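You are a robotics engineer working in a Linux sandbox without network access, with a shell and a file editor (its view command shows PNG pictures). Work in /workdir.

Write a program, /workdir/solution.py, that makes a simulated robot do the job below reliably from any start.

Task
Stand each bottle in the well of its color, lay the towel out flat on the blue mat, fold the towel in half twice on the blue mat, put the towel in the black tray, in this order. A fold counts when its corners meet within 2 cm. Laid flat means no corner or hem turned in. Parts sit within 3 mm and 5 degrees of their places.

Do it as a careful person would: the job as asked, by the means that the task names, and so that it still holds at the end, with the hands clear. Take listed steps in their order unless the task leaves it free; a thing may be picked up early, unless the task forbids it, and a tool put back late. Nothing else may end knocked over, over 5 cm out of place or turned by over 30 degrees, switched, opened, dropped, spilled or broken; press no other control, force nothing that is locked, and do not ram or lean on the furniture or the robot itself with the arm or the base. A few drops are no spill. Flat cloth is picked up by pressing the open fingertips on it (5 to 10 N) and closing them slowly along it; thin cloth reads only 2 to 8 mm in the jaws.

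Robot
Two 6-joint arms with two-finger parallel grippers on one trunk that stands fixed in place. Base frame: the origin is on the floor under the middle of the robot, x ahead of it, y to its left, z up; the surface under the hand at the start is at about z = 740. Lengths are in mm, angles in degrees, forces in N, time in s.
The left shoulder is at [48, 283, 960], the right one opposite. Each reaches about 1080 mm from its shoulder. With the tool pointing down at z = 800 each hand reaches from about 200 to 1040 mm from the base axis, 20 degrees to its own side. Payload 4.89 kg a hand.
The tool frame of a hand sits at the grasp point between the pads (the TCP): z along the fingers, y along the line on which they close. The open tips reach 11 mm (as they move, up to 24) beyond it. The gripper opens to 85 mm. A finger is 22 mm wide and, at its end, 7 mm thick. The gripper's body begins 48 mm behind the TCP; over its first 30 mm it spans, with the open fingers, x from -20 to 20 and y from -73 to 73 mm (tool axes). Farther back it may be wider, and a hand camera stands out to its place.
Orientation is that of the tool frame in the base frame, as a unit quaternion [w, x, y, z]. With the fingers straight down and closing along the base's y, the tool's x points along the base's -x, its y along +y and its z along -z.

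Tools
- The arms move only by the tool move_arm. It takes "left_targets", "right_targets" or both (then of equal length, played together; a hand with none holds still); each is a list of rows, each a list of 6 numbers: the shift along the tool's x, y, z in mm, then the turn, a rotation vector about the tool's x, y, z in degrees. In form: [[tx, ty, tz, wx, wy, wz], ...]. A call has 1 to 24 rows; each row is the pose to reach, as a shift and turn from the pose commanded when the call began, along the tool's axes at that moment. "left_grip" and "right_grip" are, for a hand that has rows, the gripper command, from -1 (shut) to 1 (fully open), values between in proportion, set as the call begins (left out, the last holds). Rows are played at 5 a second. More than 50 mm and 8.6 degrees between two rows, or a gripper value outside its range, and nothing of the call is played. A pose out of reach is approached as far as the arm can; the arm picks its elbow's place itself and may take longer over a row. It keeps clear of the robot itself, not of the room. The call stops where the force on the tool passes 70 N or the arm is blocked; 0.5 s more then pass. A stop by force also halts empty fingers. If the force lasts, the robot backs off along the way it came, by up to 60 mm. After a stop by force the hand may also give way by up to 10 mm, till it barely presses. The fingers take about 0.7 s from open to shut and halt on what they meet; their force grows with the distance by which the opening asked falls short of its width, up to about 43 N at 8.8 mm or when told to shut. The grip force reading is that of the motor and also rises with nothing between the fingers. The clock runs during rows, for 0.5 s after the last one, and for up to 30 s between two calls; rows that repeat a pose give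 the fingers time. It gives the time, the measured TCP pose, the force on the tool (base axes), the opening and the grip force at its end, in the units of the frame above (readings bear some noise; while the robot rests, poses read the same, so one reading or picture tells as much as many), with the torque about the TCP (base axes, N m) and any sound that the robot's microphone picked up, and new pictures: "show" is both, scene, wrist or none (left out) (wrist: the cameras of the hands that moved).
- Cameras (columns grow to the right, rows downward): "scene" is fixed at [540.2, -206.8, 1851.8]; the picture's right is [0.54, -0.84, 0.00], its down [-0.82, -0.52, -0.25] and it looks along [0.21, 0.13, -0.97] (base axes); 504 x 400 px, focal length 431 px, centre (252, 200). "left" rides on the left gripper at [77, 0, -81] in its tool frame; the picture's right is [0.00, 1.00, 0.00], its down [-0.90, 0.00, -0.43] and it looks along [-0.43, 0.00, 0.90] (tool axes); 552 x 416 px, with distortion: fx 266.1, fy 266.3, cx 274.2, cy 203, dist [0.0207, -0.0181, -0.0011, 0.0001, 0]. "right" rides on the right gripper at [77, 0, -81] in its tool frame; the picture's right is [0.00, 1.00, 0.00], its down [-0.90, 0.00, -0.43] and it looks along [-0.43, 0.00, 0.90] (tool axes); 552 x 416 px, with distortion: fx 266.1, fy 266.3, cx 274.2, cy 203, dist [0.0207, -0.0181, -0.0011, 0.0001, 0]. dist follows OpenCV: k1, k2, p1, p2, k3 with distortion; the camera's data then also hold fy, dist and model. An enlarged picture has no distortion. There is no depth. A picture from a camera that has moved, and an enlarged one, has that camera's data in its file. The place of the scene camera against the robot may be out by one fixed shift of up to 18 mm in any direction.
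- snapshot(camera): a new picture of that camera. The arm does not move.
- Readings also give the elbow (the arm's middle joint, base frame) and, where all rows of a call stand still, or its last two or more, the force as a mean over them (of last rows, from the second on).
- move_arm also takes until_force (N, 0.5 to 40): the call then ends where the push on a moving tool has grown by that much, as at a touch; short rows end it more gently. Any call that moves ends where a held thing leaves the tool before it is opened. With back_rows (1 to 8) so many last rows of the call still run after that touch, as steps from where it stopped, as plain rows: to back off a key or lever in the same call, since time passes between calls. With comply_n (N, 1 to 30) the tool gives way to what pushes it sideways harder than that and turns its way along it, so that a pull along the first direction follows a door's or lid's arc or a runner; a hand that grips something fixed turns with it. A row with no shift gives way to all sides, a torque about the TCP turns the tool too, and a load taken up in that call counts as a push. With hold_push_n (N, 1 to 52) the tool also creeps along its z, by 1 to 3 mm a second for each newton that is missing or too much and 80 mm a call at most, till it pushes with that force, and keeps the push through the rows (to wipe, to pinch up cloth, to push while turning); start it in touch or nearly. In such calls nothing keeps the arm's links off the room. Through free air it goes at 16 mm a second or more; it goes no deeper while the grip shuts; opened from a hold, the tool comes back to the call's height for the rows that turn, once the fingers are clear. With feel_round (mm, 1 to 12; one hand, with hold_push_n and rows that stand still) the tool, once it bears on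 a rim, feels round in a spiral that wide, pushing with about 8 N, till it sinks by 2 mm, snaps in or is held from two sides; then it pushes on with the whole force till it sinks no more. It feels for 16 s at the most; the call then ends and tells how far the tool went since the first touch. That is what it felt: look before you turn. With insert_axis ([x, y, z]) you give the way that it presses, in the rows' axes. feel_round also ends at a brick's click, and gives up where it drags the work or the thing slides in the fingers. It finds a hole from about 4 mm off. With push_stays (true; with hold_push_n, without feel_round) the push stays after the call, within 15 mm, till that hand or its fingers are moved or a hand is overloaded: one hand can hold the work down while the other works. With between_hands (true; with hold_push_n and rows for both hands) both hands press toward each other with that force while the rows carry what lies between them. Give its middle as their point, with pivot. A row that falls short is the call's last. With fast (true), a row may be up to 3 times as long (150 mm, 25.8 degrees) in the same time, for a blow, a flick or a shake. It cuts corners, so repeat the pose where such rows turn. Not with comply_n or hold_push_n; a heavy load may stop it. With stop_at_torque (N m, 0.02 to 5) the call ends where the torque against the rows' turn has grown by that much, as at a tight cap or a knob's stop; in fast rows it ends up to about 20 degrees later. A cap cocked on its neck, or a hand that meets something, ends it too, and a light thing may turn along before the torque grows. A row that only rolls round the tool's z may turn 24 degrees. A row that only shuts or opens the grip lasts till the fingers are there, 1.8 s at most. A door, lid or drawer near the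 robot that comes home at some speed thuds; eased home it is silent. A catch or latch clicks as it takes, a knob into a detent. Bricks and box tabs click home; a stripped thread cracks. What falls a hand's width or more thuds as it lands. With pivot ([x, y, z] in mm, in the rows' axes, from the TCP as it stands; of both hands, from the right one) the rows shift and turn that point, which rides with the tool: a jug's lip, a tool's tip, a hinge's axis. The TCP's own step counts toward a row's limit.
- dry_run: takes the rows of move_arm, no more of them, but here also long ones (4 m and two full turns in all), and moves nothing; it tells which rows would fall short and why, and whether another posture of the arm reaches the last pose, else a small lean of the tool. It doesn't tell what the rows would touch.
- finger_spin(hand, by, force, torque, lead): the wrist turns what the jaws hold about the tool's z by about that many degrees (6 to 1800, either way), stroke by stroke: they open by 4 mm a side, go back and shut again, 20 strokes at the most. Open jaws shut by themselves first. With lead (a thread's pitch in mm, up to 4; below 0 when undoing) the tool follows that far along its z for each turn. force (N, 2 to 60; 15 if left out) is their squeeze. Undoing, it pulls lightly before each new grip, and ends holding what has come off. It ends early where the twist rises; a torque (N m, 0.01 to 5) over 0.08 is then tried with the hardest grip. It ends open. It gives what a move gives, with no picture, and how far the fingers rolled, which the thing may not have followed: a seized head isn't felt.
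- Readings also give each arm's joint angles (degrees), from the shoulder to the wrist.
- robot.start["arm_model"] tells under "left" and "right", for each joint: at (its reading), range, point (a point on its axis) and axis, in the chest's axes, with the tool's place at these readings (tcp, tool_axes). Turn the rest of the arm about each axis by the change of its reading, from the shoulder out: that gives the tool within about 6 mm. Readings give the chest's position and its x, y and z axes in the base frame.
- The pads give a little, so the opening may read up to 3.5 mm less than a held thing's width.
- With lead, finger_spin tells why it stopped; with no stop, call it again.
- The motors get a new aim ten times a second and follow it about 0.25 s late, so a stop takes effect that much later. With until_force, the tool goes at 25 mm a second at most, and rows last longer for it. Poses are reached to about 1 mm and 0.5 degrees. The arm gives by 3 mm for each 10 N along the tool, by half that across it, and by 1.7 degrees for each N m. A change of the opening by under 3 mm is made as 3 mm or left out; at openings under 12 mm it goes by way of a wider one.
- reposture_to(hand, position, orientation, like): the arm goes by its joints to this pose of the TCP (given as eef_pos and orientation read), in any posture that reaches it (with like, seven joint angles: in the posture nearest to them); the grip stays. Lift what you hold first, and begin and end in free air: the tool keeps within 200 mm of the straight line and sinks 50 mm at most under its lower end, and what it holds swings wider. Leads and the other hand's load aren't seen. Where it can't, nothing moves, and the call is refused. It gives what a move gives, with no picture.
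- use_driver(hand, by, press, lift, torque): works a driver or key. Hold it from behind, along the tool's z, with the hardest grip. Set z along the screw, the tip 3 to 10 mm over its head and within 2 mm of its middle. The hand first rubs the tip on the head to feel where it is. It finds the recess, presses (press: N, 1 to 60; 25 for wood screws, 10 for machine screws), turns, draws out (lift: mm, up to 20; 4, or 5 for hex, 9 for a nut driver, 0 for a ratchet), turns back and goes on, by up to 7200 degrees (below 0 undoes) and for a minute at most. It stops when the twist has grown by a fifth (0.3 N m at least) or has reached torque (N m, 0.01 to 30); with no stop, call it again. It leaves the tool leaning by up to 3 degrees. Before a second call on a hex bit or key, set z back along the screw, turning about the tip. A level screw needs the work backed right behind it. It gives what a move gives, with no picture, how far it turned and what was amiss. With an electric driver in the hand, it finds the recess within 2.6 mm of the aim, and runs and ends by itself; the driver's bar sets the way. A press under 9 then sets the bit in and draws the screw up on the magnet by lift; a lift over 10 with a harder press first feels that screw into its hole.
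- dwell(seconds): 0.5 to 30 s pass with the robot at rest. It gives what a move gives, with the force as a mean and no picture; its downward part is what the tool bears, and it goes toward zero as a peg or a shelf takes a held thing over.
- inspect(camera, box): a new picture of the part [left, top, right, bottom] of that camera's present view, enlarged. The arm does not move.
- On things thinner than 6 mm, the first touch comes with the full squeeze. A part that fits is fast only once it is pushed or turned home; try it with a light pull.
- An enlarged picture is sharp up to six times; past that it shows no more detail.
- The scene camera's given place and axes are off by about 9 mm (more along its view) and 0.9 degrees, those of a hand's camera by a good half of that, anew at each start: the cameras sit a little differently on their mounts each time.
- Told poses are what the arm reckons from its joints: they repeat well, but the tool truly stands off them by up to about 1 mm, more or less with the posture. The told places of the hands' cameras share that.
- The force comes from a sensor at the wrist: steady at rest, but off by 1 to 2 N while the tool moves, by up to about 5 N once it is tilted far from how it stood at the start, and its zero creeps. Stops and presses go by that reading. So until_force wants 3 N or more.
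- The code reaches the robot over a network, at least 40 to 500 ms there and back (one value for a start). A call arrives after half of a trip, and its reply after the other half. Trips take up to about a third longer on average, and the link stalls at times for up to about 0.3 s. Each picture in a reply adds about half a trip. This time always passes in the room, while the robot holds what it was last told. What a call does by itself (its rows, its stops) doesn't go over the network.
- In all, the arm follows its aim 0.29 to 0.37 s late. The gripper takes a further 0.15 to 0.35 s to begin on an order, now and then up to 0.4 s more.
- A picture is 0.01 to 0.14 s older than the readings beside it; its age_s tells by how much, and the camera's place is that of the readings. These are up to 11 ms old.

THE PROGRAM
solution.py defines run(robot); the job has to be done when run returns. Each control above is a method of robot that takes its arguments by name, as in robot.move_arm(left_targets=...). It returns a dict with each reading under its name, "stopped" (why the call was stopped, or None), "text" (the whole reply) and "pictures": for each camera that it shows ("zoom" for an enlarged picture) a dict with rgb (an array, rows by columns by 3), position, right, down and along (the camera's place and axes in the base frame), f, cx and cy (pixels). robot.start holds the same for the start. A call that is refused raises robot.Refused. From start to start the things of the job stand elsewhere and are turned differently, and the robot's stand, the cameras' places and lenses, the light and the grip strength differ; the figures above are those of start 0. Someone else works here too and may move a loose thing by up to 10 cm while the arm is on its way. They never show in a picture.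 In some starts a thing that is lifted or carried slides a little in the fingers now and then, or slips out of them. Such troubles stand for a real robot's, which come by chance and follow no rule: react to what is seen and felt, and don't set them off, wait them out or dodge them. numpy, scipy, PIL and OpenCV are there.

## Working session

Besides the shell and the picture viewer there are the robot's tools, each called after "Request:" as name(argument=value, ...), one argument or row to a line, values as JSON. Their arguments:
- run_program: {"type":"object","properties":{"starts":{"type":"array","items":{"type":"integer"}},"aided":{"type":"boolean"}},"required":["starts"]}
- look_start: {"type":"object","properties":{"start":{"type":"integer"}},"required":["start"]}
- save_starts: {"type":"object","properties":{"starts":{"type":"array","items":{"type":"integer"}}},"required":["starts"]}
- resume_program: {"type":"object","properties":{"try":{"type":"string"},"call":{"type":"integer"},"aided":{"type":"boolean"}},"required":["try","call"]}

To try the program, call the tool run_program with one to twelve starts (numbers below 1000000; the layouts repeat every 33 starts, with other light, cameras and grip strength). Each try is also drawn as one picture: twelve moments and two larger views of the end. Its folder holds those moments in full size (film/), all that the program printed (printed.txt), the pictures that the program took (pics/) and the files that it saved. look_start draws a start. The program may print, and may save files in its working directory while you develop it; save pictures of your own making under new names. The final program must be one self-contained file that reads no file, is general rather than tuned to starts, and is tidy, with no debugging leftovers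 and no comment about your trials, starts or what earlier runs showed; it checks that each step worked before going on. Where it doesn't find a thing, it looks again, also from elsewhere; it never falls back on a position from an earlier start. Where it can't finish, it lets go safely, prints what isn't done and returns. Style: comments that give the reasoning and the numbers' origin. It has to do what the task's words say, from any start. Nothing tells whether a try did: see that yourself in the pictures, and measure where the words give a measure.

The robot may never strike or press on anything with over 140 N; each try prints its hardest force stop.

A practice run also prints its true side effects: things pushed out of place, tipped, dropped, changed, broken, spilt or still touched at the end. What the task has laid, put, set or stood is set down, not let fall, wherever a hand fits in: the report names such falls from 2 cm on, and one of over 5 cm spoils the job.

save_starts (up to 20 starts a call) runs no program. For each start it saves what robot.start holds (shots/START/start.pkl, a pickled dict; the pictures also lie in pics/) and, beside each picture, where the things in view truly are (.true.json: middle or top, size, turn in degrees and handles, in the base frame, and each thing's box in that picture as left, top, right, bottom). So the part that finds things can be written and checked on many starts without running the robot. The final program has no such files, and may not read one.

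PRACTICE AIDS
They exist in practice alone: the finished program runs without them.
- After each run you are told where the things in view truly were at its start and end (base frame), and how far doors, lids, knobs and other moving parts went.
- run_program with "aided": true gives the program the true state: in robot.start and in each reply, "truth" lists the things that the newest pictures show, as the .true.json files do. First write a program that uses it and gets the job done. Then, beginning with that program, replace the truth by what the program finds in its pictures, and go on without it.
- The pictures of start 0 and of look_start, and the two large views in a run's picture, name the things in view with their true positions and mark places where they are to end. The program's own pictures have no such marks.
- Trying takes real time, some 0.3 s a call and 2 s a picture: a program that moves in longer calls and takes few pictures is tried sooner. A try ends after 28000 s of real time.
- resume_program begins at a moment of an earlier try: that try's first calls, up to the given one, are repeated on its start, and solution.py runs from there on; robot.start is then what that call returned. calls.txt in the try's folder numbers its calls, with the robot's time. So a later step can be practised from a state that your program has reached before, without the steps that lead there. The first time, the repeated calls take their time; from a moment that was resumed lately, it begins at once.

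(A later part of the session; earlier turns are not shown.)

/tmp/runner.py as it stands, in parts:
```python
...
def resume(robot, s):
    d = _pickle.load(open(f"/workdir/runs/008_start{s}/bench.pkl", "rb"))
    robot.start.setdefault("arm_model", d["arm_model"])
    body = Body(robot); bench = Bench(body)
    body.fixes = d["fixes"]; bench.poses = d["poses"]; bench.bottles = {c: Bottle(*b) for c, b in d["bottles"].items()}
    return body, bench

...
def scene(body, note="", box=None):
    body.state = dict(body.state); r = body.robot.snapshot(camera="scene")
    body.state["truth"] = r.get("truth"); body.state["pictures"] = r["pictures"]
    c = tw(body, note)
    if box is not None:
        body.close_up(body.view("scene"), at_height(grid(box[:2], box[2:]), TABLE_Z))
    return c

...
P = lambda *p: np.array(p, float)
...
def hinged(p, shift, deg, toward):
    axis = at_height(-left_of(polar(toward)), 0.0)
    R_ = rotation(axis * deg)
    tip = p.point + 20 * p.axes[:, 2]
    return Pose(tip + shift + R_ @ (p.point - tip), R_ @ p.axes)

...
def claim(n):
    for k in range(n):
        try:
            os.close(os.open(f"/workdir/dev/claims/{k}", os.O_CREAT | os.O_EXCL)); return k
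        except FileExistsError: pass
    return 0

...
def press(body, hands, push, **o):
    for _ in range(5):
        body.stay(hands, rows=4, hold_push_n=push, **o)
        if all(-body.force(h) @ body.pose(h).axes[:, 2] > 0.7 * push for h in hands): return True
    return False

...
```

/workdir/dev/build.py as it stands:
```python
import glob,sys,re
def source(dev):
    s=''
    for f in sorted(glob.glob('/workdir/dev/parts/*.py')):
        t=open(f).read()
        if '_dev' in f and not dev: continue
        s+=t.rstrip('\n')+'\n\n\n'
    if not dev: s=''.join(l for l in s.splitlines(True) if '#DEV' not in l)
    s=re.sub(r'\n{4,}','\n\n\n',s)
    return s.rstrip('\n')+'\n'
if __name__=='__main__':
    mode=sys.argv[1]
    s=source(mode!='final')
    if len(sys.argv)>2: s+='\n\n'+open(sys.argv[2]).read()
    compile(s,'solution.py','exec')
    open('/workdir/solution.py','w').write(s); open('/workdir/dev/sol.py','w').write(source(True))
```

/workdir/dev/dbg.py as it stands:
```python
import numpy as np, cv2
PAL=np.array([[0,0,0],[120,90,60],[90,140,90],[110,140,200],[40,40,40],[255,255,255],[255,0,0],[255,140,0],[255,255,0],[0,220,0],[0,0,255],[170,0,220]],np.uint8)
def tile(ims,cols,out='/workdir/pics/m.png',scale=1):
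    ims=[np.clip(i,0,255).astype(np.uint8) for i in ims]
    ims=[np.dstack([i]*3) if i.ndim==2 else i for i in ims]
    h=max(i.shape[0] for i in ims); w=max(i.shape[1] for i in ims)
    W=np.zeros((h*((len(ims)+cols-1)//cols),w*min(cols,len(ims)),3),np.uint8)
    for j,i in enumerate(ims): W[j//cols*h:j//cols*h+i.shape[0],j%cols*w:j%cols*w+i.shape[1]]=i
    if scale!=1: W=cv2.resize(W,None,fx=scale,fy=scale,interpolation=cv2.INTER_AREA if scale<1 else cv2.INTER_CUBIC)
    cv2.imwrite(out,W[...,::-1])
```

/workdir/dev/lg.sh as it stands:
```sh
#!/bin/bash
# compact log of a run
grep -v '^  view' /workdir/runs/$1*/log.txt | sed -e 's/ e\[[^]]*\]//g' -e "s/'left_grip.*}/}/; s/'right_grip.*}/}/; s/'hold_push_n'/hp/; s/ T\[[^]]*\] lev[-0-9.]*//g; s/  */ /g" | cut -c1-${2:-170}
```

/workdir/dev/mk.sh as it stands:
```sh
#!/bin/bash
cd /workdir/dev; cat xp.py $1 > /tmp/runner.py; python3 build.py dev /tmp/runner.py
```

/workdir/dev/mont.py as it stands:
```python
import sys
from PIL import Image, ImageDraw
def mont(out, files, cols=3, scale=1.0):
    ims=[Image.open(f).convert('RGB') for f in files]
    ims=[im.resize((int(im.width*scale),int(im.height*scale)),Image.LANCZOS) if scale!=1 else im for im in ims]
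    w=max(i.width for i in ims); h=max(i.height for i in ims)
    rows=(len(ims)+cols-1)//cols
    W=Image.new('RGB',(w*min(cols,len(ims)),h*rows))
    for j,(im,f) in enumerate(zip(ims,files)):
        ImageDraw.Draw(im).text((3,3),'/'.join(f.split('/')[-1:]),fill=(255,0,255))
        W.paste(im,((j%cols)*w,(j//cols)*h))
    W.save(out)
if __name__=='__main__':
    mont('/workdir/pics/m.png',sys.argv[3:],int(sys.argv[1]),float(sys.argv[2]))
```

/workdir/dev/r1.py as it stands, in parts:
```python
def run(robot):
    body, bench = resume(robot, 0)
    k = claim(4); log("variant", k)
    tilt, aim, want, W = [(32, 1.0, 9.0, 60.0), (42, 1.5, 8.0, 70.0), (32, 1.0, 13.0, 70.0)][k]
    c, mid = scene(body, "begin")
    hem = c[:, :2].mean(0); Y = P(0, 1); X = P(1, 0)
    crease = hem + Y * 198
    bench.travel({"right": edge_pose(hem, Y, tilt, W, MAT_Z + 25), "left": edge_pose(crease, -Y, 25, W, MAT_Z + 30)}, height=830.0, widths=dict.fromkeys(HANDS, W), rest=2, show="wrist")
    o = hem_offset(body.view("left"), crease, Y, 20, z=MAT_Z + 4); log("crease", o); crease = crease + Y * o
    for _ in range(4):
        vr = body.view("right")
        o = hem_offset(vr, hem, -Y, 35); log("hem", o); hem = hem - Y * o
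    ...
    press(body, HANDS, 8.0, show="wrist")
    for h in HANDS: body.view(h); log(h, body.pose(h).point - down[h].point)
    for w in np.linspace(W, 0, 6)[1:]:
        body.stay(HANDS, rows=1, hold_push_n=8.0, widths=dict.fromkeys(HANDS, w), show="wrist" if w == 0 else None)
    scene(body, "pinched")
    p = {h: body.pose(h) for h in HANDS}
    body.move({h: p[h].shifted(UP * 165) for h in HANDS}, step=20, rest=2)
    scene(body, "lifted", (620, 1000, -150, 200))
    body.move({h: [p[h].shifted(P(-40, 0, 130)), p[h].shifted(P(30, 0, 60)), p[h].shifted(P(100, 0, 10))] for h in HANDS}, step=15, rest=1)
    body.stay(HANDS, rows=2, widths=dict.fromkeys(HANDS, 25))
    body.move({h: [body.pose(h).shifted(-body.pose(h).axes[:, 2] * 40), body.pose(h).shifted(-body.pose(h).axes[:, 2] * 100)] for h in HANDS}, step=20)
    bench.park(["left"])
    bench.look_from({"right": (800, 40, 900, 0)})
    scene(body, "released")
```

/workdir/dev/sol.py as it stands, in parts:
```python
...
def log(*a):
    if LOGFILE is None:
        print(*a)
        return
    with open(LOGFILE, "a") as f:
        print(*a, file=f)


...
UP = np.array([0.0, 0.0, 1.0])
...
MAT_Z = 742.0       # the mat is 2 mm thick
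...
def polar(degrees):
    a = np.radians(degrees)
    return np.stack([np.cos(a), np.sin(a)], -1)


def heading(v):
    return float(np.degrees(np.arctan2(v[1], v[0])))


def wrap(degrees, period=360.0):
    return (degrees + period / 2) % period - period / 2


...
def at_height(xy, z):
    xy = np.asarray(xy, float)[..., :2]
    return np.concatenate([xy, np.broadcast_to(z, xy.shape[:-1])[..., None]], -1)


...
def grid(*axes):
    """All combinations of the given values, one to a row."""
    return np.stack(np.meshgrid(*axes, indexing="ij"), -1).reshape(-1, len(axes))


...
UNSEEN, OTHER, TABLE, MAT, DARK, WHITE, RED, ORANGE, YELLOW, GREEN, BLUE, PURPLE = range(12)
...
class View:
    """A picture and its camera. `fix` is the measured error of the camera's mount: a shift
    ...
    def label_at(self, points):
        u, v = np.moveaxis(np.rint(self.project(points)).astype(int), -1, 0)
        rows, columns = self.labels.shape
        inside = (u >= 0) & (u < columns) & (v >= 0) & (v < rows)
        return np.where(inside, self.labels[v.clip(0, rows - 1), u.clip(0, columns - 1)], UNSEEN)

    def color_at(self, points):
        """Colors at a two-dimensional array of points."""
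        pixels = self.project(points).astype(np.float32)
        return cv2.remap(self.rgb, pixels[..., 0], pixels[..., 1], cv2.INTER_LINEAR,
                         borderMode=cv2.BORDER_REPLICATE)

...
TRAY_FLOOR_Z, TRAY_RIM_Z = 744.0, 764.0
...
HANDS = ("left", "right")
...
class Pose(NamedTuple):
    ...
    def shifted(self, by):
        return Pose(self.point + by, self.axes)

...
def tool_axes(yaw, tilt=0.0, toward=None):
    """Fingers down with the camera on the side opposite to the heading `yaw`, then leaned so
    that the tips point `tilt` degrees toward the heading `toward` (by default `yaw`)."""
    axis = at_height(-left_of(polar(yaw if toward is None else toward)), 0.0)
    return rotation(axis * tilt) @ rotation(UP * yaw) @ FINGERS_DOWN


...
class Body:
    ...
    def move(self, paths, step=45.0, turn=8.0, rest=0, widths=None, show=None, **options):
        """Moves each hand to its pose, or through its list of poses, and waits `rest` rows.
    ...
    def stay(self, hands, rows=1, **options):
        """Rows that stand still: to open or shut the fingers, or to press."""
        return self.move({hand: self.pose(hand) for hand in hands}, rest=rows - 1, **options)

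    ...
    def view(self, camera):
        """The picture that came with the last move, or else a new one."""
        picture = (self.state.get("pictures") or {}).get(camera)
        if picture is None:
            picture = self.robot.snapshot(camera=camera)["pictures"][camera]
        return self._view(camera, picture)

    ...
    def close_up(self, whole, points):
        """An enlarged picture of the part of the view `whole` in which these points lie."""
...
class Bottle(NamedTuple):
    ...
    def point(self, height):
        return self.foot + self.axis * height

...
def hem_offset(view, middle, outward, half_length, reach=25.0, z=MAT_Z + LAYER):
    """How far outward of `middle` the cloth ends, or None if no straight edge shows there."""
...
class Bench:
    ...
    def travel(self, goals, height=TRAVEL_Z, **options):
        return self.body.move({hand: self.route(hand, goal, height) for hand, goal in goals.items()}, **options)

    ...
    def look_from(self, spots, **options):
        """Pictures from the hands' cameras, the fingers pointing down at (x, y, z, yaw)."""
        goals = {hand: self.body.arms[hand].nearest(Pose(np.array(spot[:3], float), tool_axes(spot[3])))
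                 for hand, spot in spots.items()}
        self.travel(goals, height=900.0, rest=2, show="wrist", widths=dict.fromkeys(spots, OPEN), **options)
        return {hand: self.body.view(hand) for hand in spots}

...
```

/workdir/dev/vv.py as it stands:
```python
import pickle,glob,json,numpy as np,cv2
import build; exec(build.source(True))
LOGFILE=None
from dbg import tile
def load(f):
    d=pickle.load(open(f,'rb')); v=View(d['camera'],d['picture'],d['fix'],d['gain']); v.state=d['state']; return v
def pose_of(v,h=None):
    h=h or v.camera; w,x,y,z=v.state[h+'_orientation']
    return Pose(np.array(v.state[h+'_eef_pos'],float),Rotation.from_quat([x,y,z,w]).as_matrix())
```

Request:
resume_program(
  try="015_start0",
  call=152,
  aided=true,
)

```text
start 0: the program ran to its end; ended at 453 s after 24 calls; force stops 0; side effects: none; picture: runs/029_start0/film.png
truly, at the start (base frame, mm): color wheel caddy middle [679.0, -420.0, 758.0], turned 174.0 degrees; white squeeze bottle middle [763.0, 25.0, 798.0], turned 161.0 degrees; red squeeze bottle middle [891.0, -103.0, 798.0], turned -124.0 degrees; orange squeeze bottle middle [690.0, -121.0, 798.0], turned 110.0 degrees; yellow squeeze bottle middle [929.0, 96.0, 798.0], turned 71.0 degrees; green squeeze bottle middle [799.0, 85.0, 798.0], turned 108.0 degrees; blue squeeze bottle middle [785.0, -202.0, 798.0], turned -51.0 degrees; purple squeeze bottle middle [769.0, -78.0, 798.0], turned 33.0 degrees; towel middle [829.0, 377.0, 761.0], its own corners [[791.0, 335.0, 741.0], [929.0, 346.0, 754.0], [869.0, 404.0, 753.0], [686.0, 426.0, 741.0]], 27% lying open; blue mat top [815.0, -15.0, 742.0], turned -90.0 degrees; linen tray top [910.0, -429.0, 744.0], turned -101.0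 degrees
truly, at the end (base frame, mm): color wheel caddy middle [679.0, -420.0, 758.0], turned 174.0 degrees; white squeeze bottle middle [680.0, -420.0, 804.0], turned 161.0 degrees; red squeeze bottle middle [647.0, -464.0, 804.0], turned -64.0 degrees; orange squeeze bottle middle [624.0, -414.0, 804.0], turned 115.0 degrees; yellow squeeze bottle middle [657.0, -370.0, 804.0], turned -28.0 degrees; green squeeze bottle middle [712.0, -376.0, 804.0], turned 88.0 degrees; blue squeeze bottle middle [734.0, -425.0, 804.0], turned -52.0 degrees; purple squeeze bottle middle [702.0, -470.0, 804.0], turned -12.0 degrees; towel middle [854.0, 57.0, 750.0], its own corners [[771.0, -39.0, 744.0], [801.0, -25.0, 743.0], [786.0, -22.0, 743.0], [772.0, -40.0, 743.0]], 27% lying open; blue mat top [815.0, -15.0, 742.0], turned -90.0 degrees; linen tray top [910.0, -429.0, 744.0], turned -101.0 degrees; leaflet middle [1180.0, 8.0, 873.0], turned -82.0 degrees
```

Request:
resume_program(
  try="015_start0",
  call=152,
  aided=true,
)

```text
start 0: the program ran to its end; ended at 455 s after 24 calls; force stops 0; side effects: none; picture: runs/030_start0/film.png
truly, at the start (base frame, mm): color wheel caddy middle [679.0, -420.0, 758.0], turned 174.0 degrees; white squeeze bottle middle [763.0, 25.0, 798.0], turned 161.0 degrees; red squeeze bottle middle [891.0, -103.0, 798.0], turned -124.0 degrees; orange squeeze bottle middle [690.0, -121.0, 798.0], turned 110.0 degrees; yellow squeeze bottle middle [929.0, 96.0, 798.0], turned 71.0 degrees; green squeeze bottle middle [799.0, 85.0, 798.0], turned 108.0 degrees; blue squeeze bottle middle [785.0, -202.0, 798.0], turned -51.0 degrees; purple squeeze bottle middle [769.0, -78.0, 798.0], turned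 33.0 degrees; towel middle [829.0, 377.0, 761.0], its own corners [[791.0, 335.0, 741.0], [929.0, 346.0, 754.0], [869.0, 404.0, 753.0], [686.0, 426.0, 741.0]], 27% lying open; blue mat top [815.0, -15.0, 742.0], turned -90.0 degrees; linen tray top [910.0, -429.0, 744.0], turned -101.0 degrees
truly, at the end (base frame, mm): color wheel caddy middle [679.0, -420.0, 758.0], turned 174.0 degrees; white squeeze bottle middle [680.0, -420.0, 804.0], turned 161.0 degrees; red squeeze bottle middle [647.0, -464.0, 804.0], turned -64.0 degrees; orange squeeze bottle middle [624.0, -414.0, 804.0], turned 115.0 degrees; yellow squeeze bottle middle [657.0, -370.0, 804.0], turned -28.0 degrees; green squeeze bottle middle [712.0, -376.0, 804.0], turned 88.0 degrees; blue squeeze bottle middle [734.0, -425.0, 804.0], turned -52.0 degrees; purple squeeze bottle middle [702.0, -470.0, 804.0], turned -12.0 degrees; towel middle [859.0, 57.0, 752.0], its own corners [[772.0, -34.0, 744.0], [816.0, -26.0, 743.0], [786.0, -22.0, 743.0], [771.0, -28.0, 743.0]], 26% lying open; blue mat top [815.0, -15.0, 742.0], turned -90.0 degrees; linen tray top [910.0, -429.0, 744.0], turned -101.0 degrees; leaflet middle [1180.0, 8.0, 873.0], turned -82.0 degrees
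```

Request:
resume_program(
  try="015_start0",
  call=152,
  aided=true,
)

```text
start 0: the program ran to its end; ended at 456 s after 24 calls; force stops 0; side effects: none; picture: runs/031_start0/film.png
truly, at the start (base frame, mm): color wheel caddy middle [679.0, -420.0, 758.0], turned 174.0 degrees; white squeeze bottle middle [763.0, 25.0, 798.0], turned 161.0 degrees; red squeeze bottle middle [891.0, -103.0, 798.0], turned -124.0 degrees; orange squeeze bottle middle [690.0, -121.0, 798.0], turned 110.0 degrees; yellow squeeze bottle middle [929.0, 96.0, 798.0], turned 71.0 degrees; green squeeze bottle middle [799.0, 85.0, 798.0], turned 108.0 degrees; blue squeeze bottle middle [785.0, -202.0, 798.0], turned -51.0 degrees; purple squeeze bottle middle [769.0, -78.0, 798.0], turned 33.0 degrees; towel middle [829.0, 377.0, 761.0], its own corners [[791.0, 335.0, 741.0], [929.0, 346.0, 754.0], [869.0, 404.0, 753.0], [686.0, 426.0, 741.0]], 27% lying open; blue mat top [815.0, -15.0, 742.0], turned -90.0 degrees; linen tray top [910.0, -429.0, 744.0], turned -101.0 degrees
truly, at the end (base frame, mm): color wheel caddy middle [679.0, -420.0, 758.0], turned 174.0 degrees; white squeeze bottle middle [680.0, -420.0, 804.0], turned 161.0 degrees; red squeeze bottle middle [647.0, -464.0, 804.0], turned -64.0 degrees; orange squeeze bottle middle [624.0, -414.0, 804.0], turned 115.0 degrees; yellow squeeze bottle middle [657.0, -370.0, 804.0], turned -28.0 degrees; green squeeze bottle middle [712.0, -376.0, 804.0], turned 88.0 degrees; blue squeeze bottle middle [734.0, -425.0, 804.0], turned -52.0 degrees; purple squeeze bottle middle [702.0, -470.0, 804.0], turned -12.0 degrees; towel middle [854.0, 55.0, 751.0], its own corners [[786.0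, -43.0, 744.0], [817.0, -31.0, 744.0], [798.0, -45.0, 743.0], [785.0, -38.0, 743.0]], 25% lying open; blue mat top [815.0, -15.0, 742.0], turned -90.0 degrees; linen tray top [910.0, -429.0, 744.0], turned -101.0 degrees; leaflet middle [1180.0, 8.0, 873.0], turned -82.0 degrees
```

```bash
cd /workdir; for r in 029 030 031; do dev/lg.sh $r 150 | grep -v "^ \[\|^ledge\|begin\|^left\|^crease"; done; python3 dev/mont.py 3 0.85 $(for r in 029 030 031; do ls runs/$r*/pics/*right.png | tail -3; done)
```

```text
variant 0
hem 0.75
strip [0.0, 0.0]
hem 0.25
strip [10.0, 11.0]
TRUTH slid [[652, -39, 745], [943, -41, 747], [949, -41, 746], [653, -38, 743]] 0.52 754.0
right [0.9 0. 0.7]
TRUTH pinched [[673, -43, 746], [922, -42, 746], [932, -42, 745], [674, -43, 744]] 0.43 769.0
TRUTH lifted [[778, -37, 778], [823, -24, 784], [823, -27, 778], [786, -40, 775]] 0.12 925.0
TRUTH released [[771, -39, 744], [801, -25, 743], [786, -22, 743], [772, -40, 743]] 0.27 777.0
variant 1
hem 0.5
strip [3.25, 3.25]
hem 0.25
strip [7.0, 8.5]
TRUTH slid [[651, -39, 745], [945, -42, 747], [949, -41, 746], [653, -38, 744]] 0.52 750.0
right [ 0.2 -0.2 2.1]
TRUTH pinched [[678, -44, 746], [912, -41, 744], [933, -40, 745], [679, -46, 745]] 0.42 791.0
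TRUTH lifted [[784, -39, 785], [820, -28, 792], [819, -32, 773], [787, -35, 776]] 0.11 930.0
TRUTH released [[772, -34, 744], [816, -26, 743], [786, -22, 743], [771, -28, 743]] 0.26 785.0
variant 2
hem 1.0
strip [3.25, 0.0]
hem -0.75
strip [15.0, 13.5]
TRUTH slid [[653, -39, 745], [942, -41, 746], [948, -41, 746], [653, -38, 743]] 0.52 756.0
right [ 0.9 -1.1 1.8]
TRUTH pinched [[677, -44, 744], [914, -36, 745], [913, -49, 746], [681, -47, 744]] 0.39 790.0
TRUTH lifted [[773, -31, 789], [818, -34, 797], [817, -46, 790], [788, -35, 783]] 0.11 935.0
TRUTH released [[786, -43, 744], [817, -31, 744], [798, -45, 743], [785, -38, 743]] 0.25 777.0
```

View /workdir/pics/m.png

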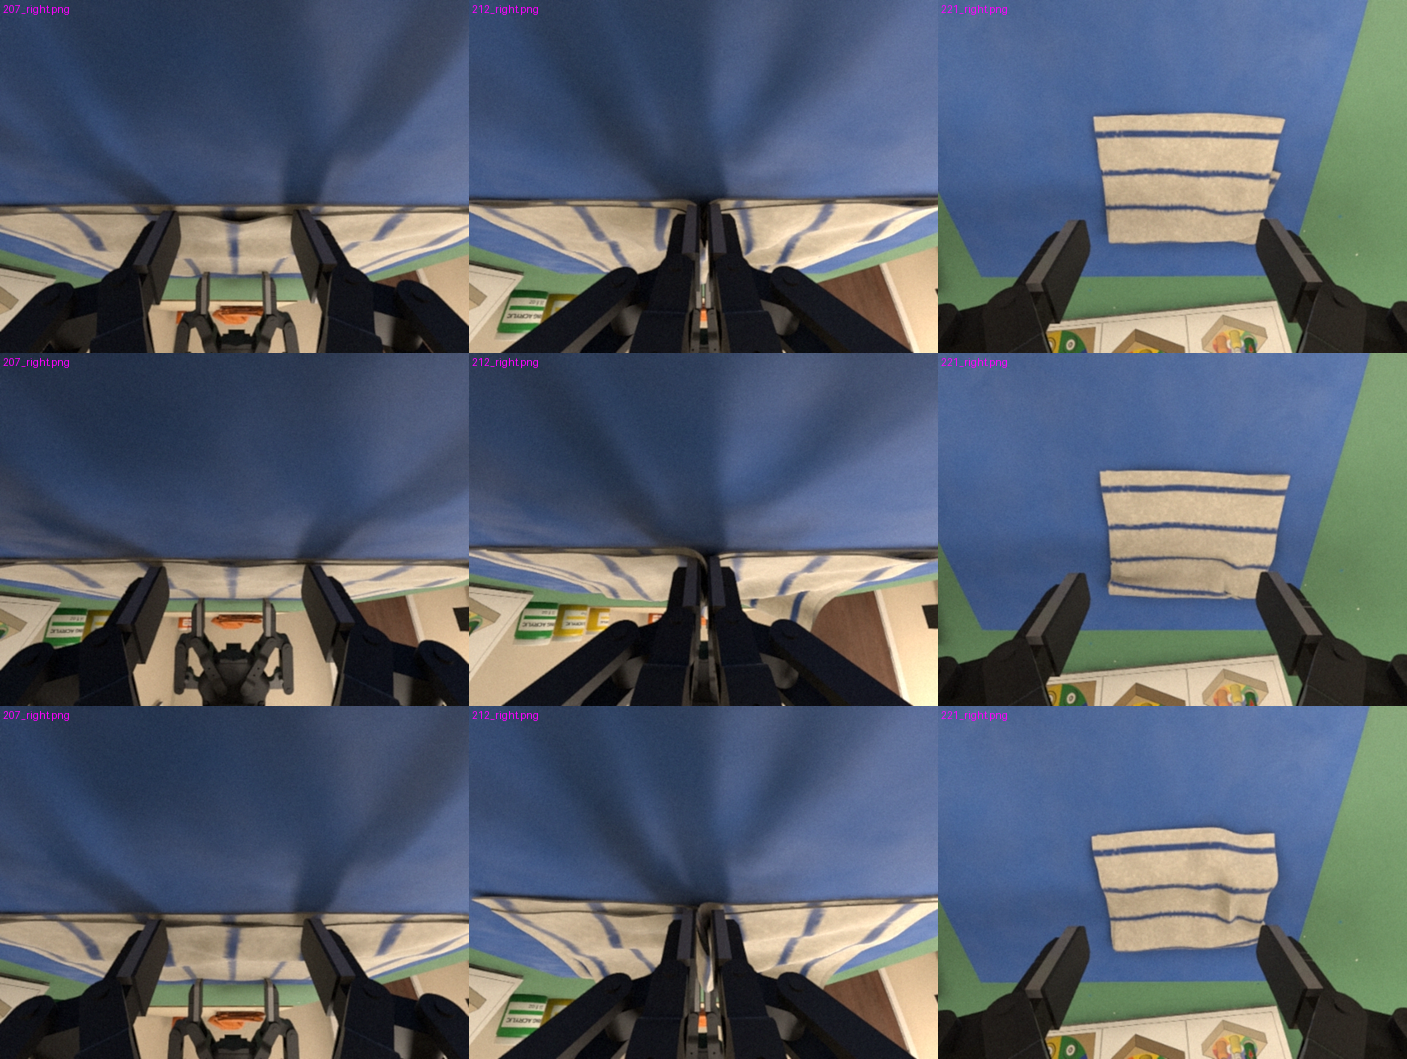

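```bash
cd /workdir/dev; python3 - <<'E'
s=open('r1.py').read()
s=s.replace("[(32, 1.0, 9.0, 60.0), (42, 1.5, 8.0, 70.0), (32, 1.0, 13.0, 70.0)][k]","[(32, 1.0, 9.0, 60.0), (32, 1.0, 9.0, 60.0)][k]")
s=s.replace("body.move({h: [p[h].shifted(P(-40, 0, 130)), p[h].shifted(P(30, 0, 60)), p[h].shifted(P(100, 0, 10))] for h in HANDS}, step=15, rest=1)",
"""body.move({h: [p[h].shifted(P(-150, 0, 165))] for h in HANDS}, step=25, rest=3)
    if k == 0:
        body.move({h: [p[h].shifted(P(-150, 0, 135)), p[h].shifted(P(-70, 0, 70)), p[h].shifted(P(10, 0, 15)), p[h].shifted(P(70, 0, 6))] for h in HANDS}, step=15, rest=1)
    else:
        body.move({h: [hinged(p[h], P(-150, 0, 135), 15, 180), hinged(p[h], P(-70, 0, 70), 30, 180), hinged(p[h], P(10, 0, 20), 40, 180), hinged(p[h], P(70, 0, 12), 40, 180)] for h in HANDS}, step=15, rest=1)
    scene(body, "down")""")
s=s.replace("(800, 40, 900, 0)","(770, 40, 900, 0)")
open('r1.py','w').write(s)
E
rm -f claims/*; ./mk.sh r1.py
```

```text
(no output)
```

Request:
resume_program(
  try="015_start0",
  call=152,
  aided=true,
)

```text
start 0: the program ran to its end; ended at 459 s after 26 calls; force stops 0; side effects: none; picture: runs/032_start0/film.png
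truly, at the start (base frame, mm): color wheel caddy middle [679.0, -420.0, 758.0], turned 174.0 degrees; white squeeze bottle middle [763.0, 25.0, 798.0], turned 161.0 degrees; red squeeze bottle middle [891.0, -103.0, 798.0], turned -124.0 degrees; orange squeeze bottle middle [690.0, -121.0, 798.0], turned 110.0 degrees; yellow squeeze bottle middle [929.0, 96.0, 798.0], turned 71.0 degrees; green squeeze bottle middle [799.0, 85.0, 798.0], turned 108.0 degrees; blue squeeze bottle middle [785.0, -202.0, 798.0], turned -51.0 degrees; purple squeeze bottle middle [769.0, -78.0, 798.0], turned 33.0 degrees; towel middle [829.0, 377.0, 761.0], its own corners [[791.0, 335.0, 741.0], [929.0, 346.0, 754.0], [869.0, 404.0, 753.0], [686.0, 426.0, 741.0]], 27% lying open; blue mat top [815.0, -15.0, 742.0], turned -90.0 degrees; linen tray top [910.0, -429.0, 744.0], turned -101.0 degrees
truly, at the end (base frame, mm): color wheel caddy middle [679.0, -420.0, 758.0], turned 174.0 degrees; white squeeze bottle middle [680.0, -420.0, 804.0], turned 161.0 degrees; red squeeze bottle middle [647.0, -464.0, 804.0], turned -64.0 degrees; orange squeeze bottle middle [624.0, -414.0, 804.0], turned 115.0 degrees; yellow squeeze bottle middle [657.0, -370.0, 804.0], turned -28.0 degrees; green squeeze bottle middle [712.0, -376.0, 804.0], turned 88.0 degrees; blue squeeze bottle middle [734.0, -425.0, 804.0], turned -52.0 degrees; purple squeeze bottle middle [702.0, -470.0, 804.0], turned -12.0 degrees; towel middle [810.0, 60.0, 749.0], its own corners [[740.0, -41.0, 745.0], [752.0, -29.0, 743.0], [747.0, -25.0, 744.0], [741.0, -41.0, 743.0]], 26% lying open; blue mat top [815.0, -15.0, 742.0], turned -90.0 degrees; linen tray top [910.0, -429.0, 744.0], turned -101.0 degrees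; leaflet middle [1180.0, 8.0, 873.0], turned -82.0 degrees
```

Request:
resume_program(
  try="015_start0",
  call=152,
  aided=true,
)

```text
start 0: the program ran to its end; ended at 457 s after 26 calls; force stops 0; side effects: none; picture: runs/033_start0/film.png
truly, at the start (base frame, mm): color wheel caddy middle [679.0, -420.0, 758.0], turned 174.0 degrees; white squeeze bottle middle [763.0, 25.0, 798.0], turned 161.0 degrees; red squeeze bottle middle [891.0, -103.0, 798.0], turned -124.0 degrees; orange squeeze bottle middle [690.0, -121.0, 798.0], turned 110.0 degrees; yellow squeeze bottle middle [929.0, 96.0, 798.0], turned 71.0 degrees; green squeeze bottle middle [799.0, 85.0, 798.0], turned 108.0 degrees; blue squeeze bottle middle [785.0, -202.0, 798.0], turned -51.0 degrees; purple squeeze bottle middle [769.0, -78.0, 798.0], turned 33.0 degrees; towel middle [829.0, 377.0, 761.0], its own corners [[791.0, 335.0, 741.0], [929.0, 346.0, 754.0], [869.0, 404.0, 753.0], [686.0, 426.0, 741.0]], 27% lying open; blue mat top [815.0, -15.0, 742.0], turned -90.0 degrees; linen tray top [910.0, -429.0, 744.0], turned -101.0 degrees
truly, at the end (base frame, mm): color wheel caddy middle [679.0, -420.0, 758.0], turned 174.0 degrees; white squeeze bottle middle [680.0, -420.0, 804.0], turned 161.0 degrees; red squeeze bottle middle [647.0, -464.0, 804.0], turned -64.0 degrees; orange squeeze bottle middle [624.0, -414.0, 804.0], turned 115.0 degrees; yellow squeeze bottle middle [657.0, -370.0, 804.0], turned -28.0 degrees; green squeeze bottle middle [712.0, -376.0, 804.0], turned 88.0 degrees; blue squeeze bottle middle [734.0, -425.0, 804.0], turned -52.0 degrees; purple squeeze bottle middle [702.0, -470.0, 804.0], turned -12.0 degrees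; towel middle [741.0, 56.0, 746.0], its own corners [[672.0, -36.0, 750.0], [693.0, -38.0, 744.0], [669.0, -44.0, 743.0], [668.0, -39.0, 749.0]], 27% lying open; blue mat top [815.0, -15.0, 742.0], turned -90.0 degrees; linen tray top [910.0, -429.0, 744.0], turned -101.0 degrees; leaflet middle [1180.0, 8.0, 873.0], turned -82.0 degrees
```

```bash
cd /workdir; for r in 032 033; do dev/lg.sh $r 150 | grep "^TRUTH [pldr]\|^strip"; tail -1 runs/$r*/calls.txt; done; python3 dev/mont.py 2 0.85 $(for r in 032 033; do ls runs/$r*/pics/*right.png | tail -1; done)
```

```text
strip [0.0, 0.0]
strip [11.0, 12.5]
TRUTH pinched [[672, -42, 745], [926, -40, 746], [932, -43, 744], [673, -43, 744]] 0.42 792.0
TRUTH lifted [[799, -32, 774], [824, -24, 780], [824, -29, 778], [801, -34, 773]] 0.11 923.0
TRUTH down [[737, -37, 745], [751, -29, 743], [746, -25, 744], [739, -39, 744]] 0.24 792.0
TRUTH released [[740, -41, 745], [752, -29, 743], [747, -25, 744], [741, -41, 743]] 0.26 773.0
178 458.7 s snapshot
strip [0.0, 0.0]
strip [10.0, 11.25]
TRUTH pinched [[673, -42, 745], [925, -43, 746], [932, -44, 744], [674, -44, 745]] 0.44 774.0
TRUTH lifted [[789, -36, 777], [814, -38, 781], [808, -44, 773], [790, -39, 774]] 0.09 925.0
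TRUTH down [[671, -36, 750], [693, -38, 744], [668, -45, 743], [666, -39, 749]] 0.24 789.0
TRUTH released [[672, -36, 750], [693, -38, 744], [669, -44, 743], [668, -39, 749]] 0.27 762.0
178 456.8 s snapshot
```

View /workdir/pics/m.png

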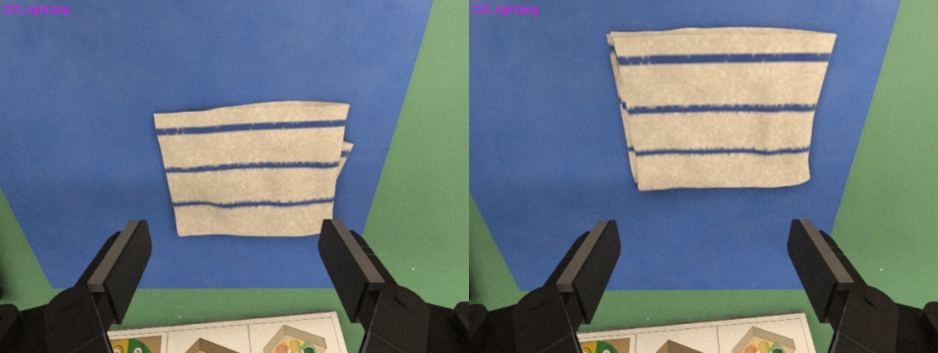

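```bash
cd /workdir/dev; cat >> vv.py <<'E'
def pic(png,fix):
    import json
    d=json.load(open(png[:-4]+'.json')); d['rgb']=cv2.imread(png)[...,::-1]
    return View('x',d,fix)
def ortho(v,x0,x1,y0,y1,cell=1.0,z=744.):
    xs=np.arange(x1,x0,-cell); ys=np.arange(y1,y0,-cell)
    return v.color_at(at_height(np.stack(np.meshgrid(xs,ys,indexing='ij'),-1),z))
E
python3 - <<'E'
from vv import *
fx=pickle.load(open('/workdir/runs/008_start0/bench.pkl','rb'))['fixes']
ims=[]
for r in ('029','032','030','031','033','028'):
    f=sorted(glob.glob(f'/workdir/runs/{r}_start0/pics/*left.png'))[-1]
    ims.append(cv2.imread(f)[180:416,:,::-1])
tile(ims,3,scale=1.1)
E
```

```text
(no output)
```

View /workdir/pics/m.png

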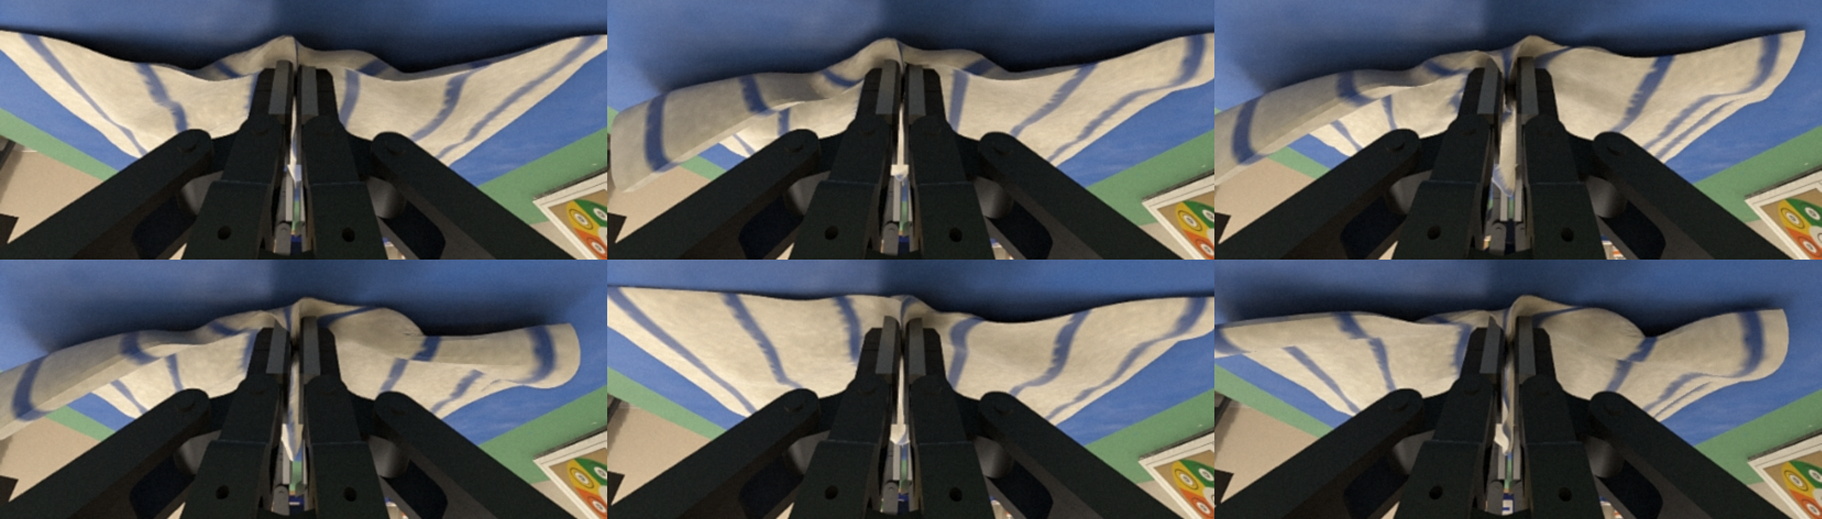

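```bash
cd /workdir/dev; cp r1.py r_fold2.py; cat > r1.py <<'E'
def run(robot):
    body, bench = resume(robot, 0)
    k = claim(4); log("variant", k)
    c, mid = scene(body, "begin")
    v = body.view("scene"); v = body.close_up(v, at_height(grid([700, 950], [-80, 200]), MAT_Z))
    X = P(1, 0); arm = body.arms["right"]
    crease = P(880, 58); o = hem_offset(v, crease, X, 20, z=MAT_Z + 8); log("crease", o); crease = crease + X * o
    W = 56.0
    def pose(xy, z, head, tilt=0.0):
        axes = tool_axes(head + 90, tilt, heading(at_height(xy, 0.) - arm.base))
        return Pose(at_height(xy, z) - axes[:, 2] * 25, axes)
    down = pose(crease - X * 18, MAT_Z + 2 - 5, 0.0, 0.0)
    bench.travel({"right": down.shifted(UP * 40)}, height=860.0, widths={"right": W}, show="wrist")
    body.move({"right": down.shifted(UP * 4)}, step=20)
    press(body, ["right"], 5.0)
    for w in (42, 28, 14, 0):
        body.stay(["right"], hold_push_n=5.0, widths={"right": w}, show="wrist" if w == 0 else None)
    tray = bench.poses["tray"]; d = polar(tray[2] - 90); head = tray[2] - 90
    start = body.pose("right").point[:2]
    if k == 0:
        R_ = 85.0
        path = [pose(start + R_ * (P(0, -1) + polar(90 - a)), MAT_Z + 12, -a, 15 * min(a / 40, 1)) for a in range(0, 91, 15)]
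        body.move({"right": path}, step=12, turn=6, show="wrist"); scene(body, "turned", (700, 1080, -250, 200))
        body.move({"right": [pose(tray[:2] - d * 190, MAT_Z + 15, head, 5), pose(tray[:2] - d * 150, TRAY_RIM_Z + 12, head)]}, step=15, show="wrist"); scene(body, "at rim")
    else:
        body.move({"right": [pose(start + P(-30, 0), MAT_Z + 100, 0), pose(start + P(-60, -30), MAT_Z + 200, 0, 5), pose(tray[:2] - d * 330 - X * 50, MAT_Z + 200, head, 15)]}, step=20, rest=3, show="wrist"); scene(body, "hanging", (700, 1080, -250, 200))
        body.move({"right": [pose(tray[:2] - d * 310 - X * 40, MAT_Z + 150, head, 15), pose(tray[:2] - d * 230, MAT_Z + 70, head, 10), pose(tray[:2] - d * 150, TRAY_RIM_Z + 12, head)]}, step=15, show="wrist"); scene(body, "at rim")
    body.move({"right": [pose(tray[:2] - d * 80, TRAY_RIM_Z + 12, head), pose(tray[:2] + d * 20, TRAY_FLOOR_Z + 14, head), pose(tray[:2] + d * 70, TRAY_FLOOR_Z + 8, head)]}, step=15, rest=1)
    scene(body, "in")
    body.stay(["right"], rows=2, widths={"right": 28})
    body.move({"right": body.pose("right").shifted(UP * 80)}, step=20)
    bench.look_from({"right": (870, -430, 930, 0)})
    scene(body, "released")
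E
rm -f claims/*; ./mk.sh r1.py
```

```text
(no output)
```

Request:
resume_program(
  try="032_start0",
  call=178,
  aided=true,
)

```text
start 0: the program ran to its end; ended at 511 s after 24 calls; force stops 0; side effects: none; picture: runs/034_start0/film.png
truly, at the start (base frame, mm): color wheel caddy middle [679.0, -420.0, 758.0], turned 174.0 degrees; white squeeze bottle middle [763.0, 25.0, 798.0], turned 161.0 degrees; red squeeze bottle middle [891.0, -103.0, 798.0], turned -124.0 degrees; orange squeeze bottle middle [690.0, -121.0, 798.0], turned 110.0 degrees; yellow squeeze bottle middle [929.0, 96.0, 798.0], turned 71.0 degrees; green squeeze bottle middle [799.0, 85.0, 798.0], turned 108.0 degrees; blue squeeze bottle middle [785.0, -202.0, 798.0], turned -51.0 degrees; purple squeeze bottle middle [769.0, -78.0, 798.0], turned 33.0 degrees; towel middle [829.0, 377.0, 761.0], its own corners [[791.0, 335.0, 741.0], [929.0, 346.0, 754.0], [869.0, 404.0, 753.0], [686.0, 426.0, 741.0]], 27% lying open; blue mat top [815.0, -15.0, 742.0], turned -90.0 degrees; linen tray top [910.0, -429.0, 744.0], turned -101.0 degrees
truly, at the end (base frame, mm): color wheel caddy middle [679.0, -420.0, 758.0], turned 174.0 degrees; white squeeze bottle middle [680.0, -420.0, 804.0], turned 161.0 degrees; red squeeze bottle middle [647.0, -464.0, 804.0], turned -64.0 degrees; orange squeeze bottle middle [624.0, -414.0, 804.0], turned 115.0 degrees; yellow squeeze bottle middle [657.0, -370.0, 804.0], turned -28.0 degrees; green squeeze bottle middle [712.0, -376.0, 804.0], turned 88.0 degrees; blue squeeze bottle middle [734.0, -425.0, 804.0], turned -52.0 degrees; purple squeeze bottle middle [702.0, -470.0, 804.0], turned -12.0 degrees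; towel middle [908.0, -460.0, 751.0], its own corners [[819.0, -395.0, 756.0], [828.0, -375.0, 745.0], [832.0, -376.0, 747.0], [822.0, -380.0, 751.0]], 25% lying open; blue mat top [815.0, -15.0, 742.0], turned -90.0 degrees; linen tray top [910.0, -429.0, 744.0], turned -101.0 degrees; black tray middle [910.0, -429.0, 752.0], turned -101.0 degrees; blue paint jar middle [1240.0, -621.0, 791.0], turned -108.0 degrees
```

Request:
resume_program(
  try="032_start0",
  call=178,
  aided=true,
)

```text
start 0: the program ran to its end; ended at 509 s after 25 calls; force stops 0; side effects: none; picture: runs/035_start0/film.png
truly, at the start (base frame, mm): color wheel caddy middle [679.0, -420.0, 758.0], turned 174.0 degrees; white squeeze bottle middle [763.0, 25.0, 798.0], turned 161.0 degrees; red squeeze bottle middle [891.0, -103.0, 798.0], turned -124.0 degrees; orange squeeze bottle middle [690.0, -121.0, 798.0], turned 110.0 degrees; yellow squeeze bottle middle [929.0, 96.0, 798.0], turned 71.0 degrees; green squeeze bottle middle [799.0, 85.0, 798.0], turned 108.0 degrees; blue squeeze bottle middle [785.0, -202.0, 798.0], turned -51.0 degrees; purple squeeze bottle middle [769.0, -78.0, 798.0], turned 33.0 degrees; towel middle [829.0, 377.0, 761.0], its own corners [[791.0, 335.0, 741.0], [929.0, 346.0, 754.0], [869.0, 404.0, 753.0], [686.0, 426.0, 741.0]], 27% lying open; blue mat top [815.0, -15.0, 742.0], turned -90.0 degrees; linen tray top [910.0, -429.0, 744.0], turned -101.0 degrees
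truly, at the end (base frame, mm): color wheel caddy middle [679.0, -420.0, 758.0], turned 174.0 degrees; white squeeze bottle middle [680.0, -420.0, 804.0], turned 161.0 degrees; red squeeze bottle middle [647.0, -464.0, 804.0], turned -64.0 degrees; orange squeeze bottle middle [624.0, -414.0, 804.0], turned 115.0 degrees; yellow squeeze bottle middle [657.0, -370.0, 804.0], turned -28.0 degrees; green squeeze bottle middle [712.0, -376.0, 804.0], turned 88.0 degrees; blue squeeze bottle middle [734.0, -425.0, 804.0], turned -52.0 degrees; purple squeeze bottle middle [702.0, -470.0, 804.0], turned -12.0 degrees; towel middle [906.0, -459.0, 755.0], its own corners [[823.0, -391.0, 754.0], [844.0, -370.0, 746.0], [843.0, -372.0, 748.0], [833.0, -374.0, 753.0]], 23% lying open; blue mat top [815.0, -15.0, 742.0], turned -90.0 degrees; linen tray top [908.0, -446.0, 744.0], turned -101.0 degrees; black tray middle [908.0, -446.0, 752.0], turned -101.0 degrees; blue paint jar middle [1240.0, -621.0, 791.0], turned -108.0 degrees
```

```bash
cd /workdir; for r in 034 035; do dev/lg.sh $r 150 | grep "^TRUTH\|^crease\|w[0-9]\.[0-9] {hp"; done; python3 dev/mont.py 5 0.7 $(for r in 034 035; do ls runs/$r*/pics/*right.png | tail -4;  ls runs/$r*/pics/*zoom.png | tail -1; done)
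```

```text
TRUTH begin [[740, -41, 745], [752, -29, 743], [747, -25, 744], [741, -41, 743]] 0.26 773.0
crease 4.0
 [486.4s/230] R[853.7 51.6 771.2] F[-3.2 0.9 4.3] w4.3 {hp: 5.0, } 
TRUTH turned [[842, 50, 751], [844, 67, 743], [848, 68, 744], [838, 61, 749]] 0.22 801.0
TRUTH at rim [[864, -183, 748], [871, -166, 743], [874, -167, 745], [863, -172, 748]] 0.21 815.0
TRUTH in [[820, -395, 756], [828, -375, 745], [832, -377, 747], [821, -381, 751]] 0.22 791.0
TRUTH released [[819, -395, 756], [828, -375, 745], [832, -376, 747], [822, -380, 751]] 0.25 778.0
TRUTH begin [[740, -41, 745], [752, -29, 743], [747, -25, 744], [741, -41, 743]] 0.26 773.0
crease 4.0
 [482.4s/65] R[853.1 52.4 772. ] F[-4.2 2.8 7.4] w3.2 {hp: 5.0, } 
TRUTH hanging [[871, -95, 829], [897, -115, 805], [893, -113, 808], [879, -96, 812]] 0.1 982.0
TRUTH at rim [[868, -182, 743], [898, -166, 743], [895, -165, 743], [878, -167, 748]] 0.19 813.0
TRUTH in [[823, -392, 755], [844, -370, 747], [843, -373, 748], [833, -375, 754]] 0.21 791.0
TRUTH released [[823, -391, 754], [844, -370, 746], [843, -372, 748], [833, -374, 753]] 0.23 791.0
```

View /workdir/pics/m.png

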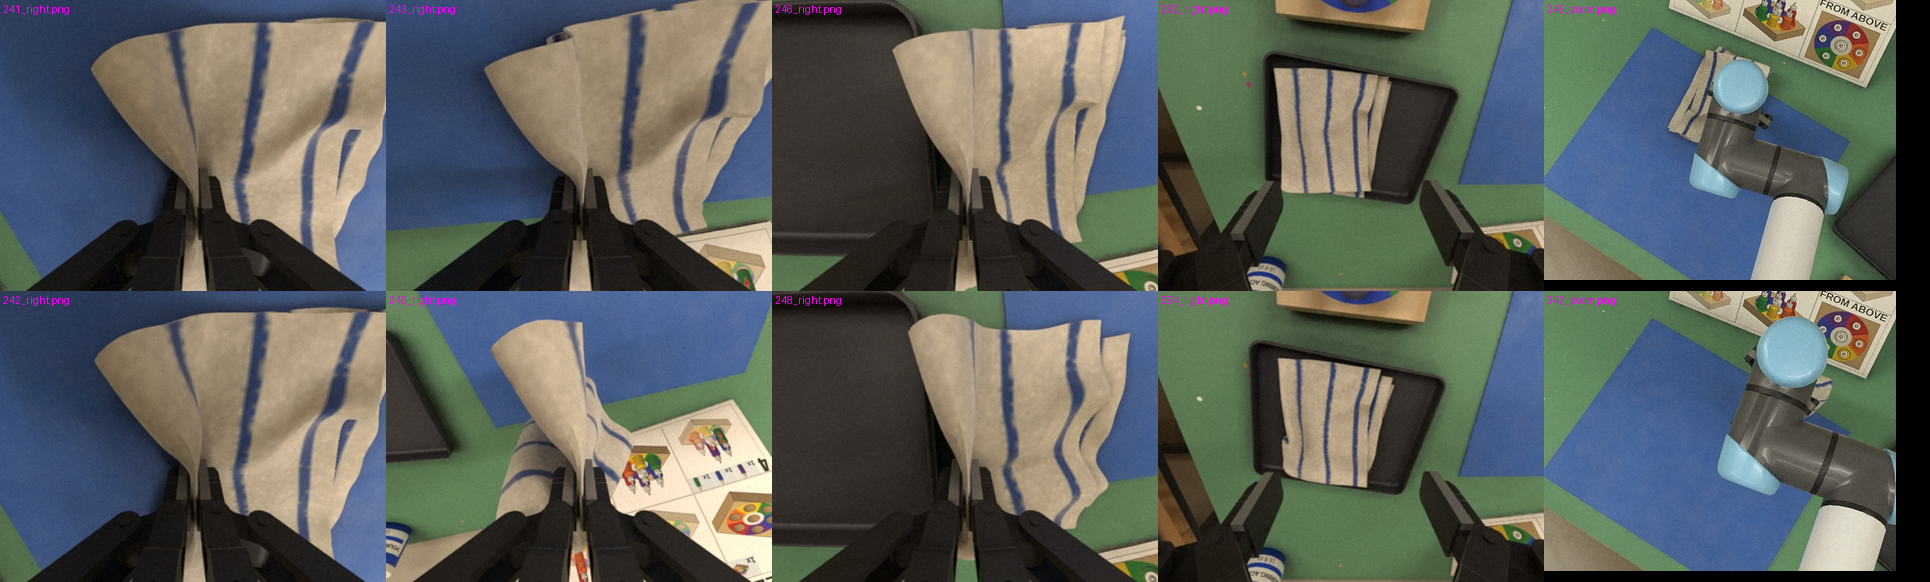

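```bash
cd /workdir/dev; python3 - <<'E'
from vv import *
for s in range(20):
    T={}
    for c in ('scene','left','right'):
        for t in json.load(open(f'/workdir/shots/{s}/pics/000_{c}.true.json'))['things']: T[t['name']]=t
    m=T['blue mat']; mx,my=m['top'][:2]
    st=pickle.load(open(f'/workdir/shots/{s}/start.pkl','rb')); v=View('scene',st['pictures']['scene'],np.zeros(6))
    xs=np.arange(500,760,3); lab=v.label_at(at_height(grid(xs,np.arange(my-200,my+500,10)),740.)).reshape(len(xs),-1)
    e=xs[np.argmax((lab==TABLE).mean(1)>0.25)]
    rel=lambda t:(np.array((t.get('centre') or t['top'])[:2])-[mx,my]).astype(int).tolist()
    print(s,int(mx),int(my),int(m['yaw']),'edge',int(e-mx),'caddy',rel(T['color wheel caddy']),int(wrap(T['color wheel caddy']['yaw'],180)),'tray',rel(T['linen tray']),int(T['linen tray']['yaw']),[(n[:5],rel(t)) for n,t in T.items() if 'bottle' not in n and n not in('towel','blue mat','linen tray','color wheel caddy')])
E
```

```text
0 815 -15 -90 edge -234 caddy [-136, -405] -6 tray [95, -414] -101 []
1 815 -15 -90 edge -222 caddy [-92, -353] 89 tray [129, -370] -87 []
2 815 -15 -90 edge -258 caddy [-125, -351] -2 tray [88, -407] -94 []
3 815 -15 -90 edge -234 caddy [-105, -374] 6 tray [141, -402] -98 []
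4 815 -15 -90 edge -240 caddy [-122, -421] 88 tray [139, -388] -85 [('black', [139, -388])]
5 815 -15 -90 edge -225 caddy [-120, -393] -2 tray [123, -380] -94 []
6 815 -15 -90 edge -234 caddy [-125, -390] 20 tray [112, -393] -86 [('black', [112, -393])]
7 815 35 -90 edge -237 caddy [-117, -309] 5 tray [113, -409] -80 []
8 815 35 -90 edge -228 caddy [-124, -348] 72 tray [129, -368] -88 []
9 815 -15 -90 edge -225 caddy [-94, -376] 88 tray [117, -375] -90 [('black', [117, -375])]
10 815 -15 -90 edge -219 caddy [-118, -364] -12 tray [129, -376] -87 []
11 815 -15 -90 edge -243 caddy [-113, -346] -3 tray [110, -404] -87 [('black', [110, -404])]
12 815 -15 -90 edge -219 caddy [-122, -349] 13 tray [110, -383] -96 [('black', [110, -383])]
13 815 -15 -90 edge -219 caddy [-100, -349] -87 tray [134, -382] -96 [('black', [134, -382])]
14 815 -65 -90 edge -237 caddy [-126, -409] 14 tray [105, -369] -87 []
15 815 -115 -90 edge -225 caddy [-126, -376] -17 tray [114, -401] -98 []
16 865 -115 -90 edge -209 caddy [-136, -327] -90 tray [74, -413] -90 [('black', [74, -413])]
17 815 -15 -90 edge -252 caddy [-120, -377] -23 tray [135, -382] -89 [('black', [135, -382])]
18 815 85 -90 edge -255 caddy [-133, -353] -85 tray [122, -379] -97 []
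19 815 85 -90 edge -228 caddy [-110, -392] -74 tray [116, -395] -89 []
```

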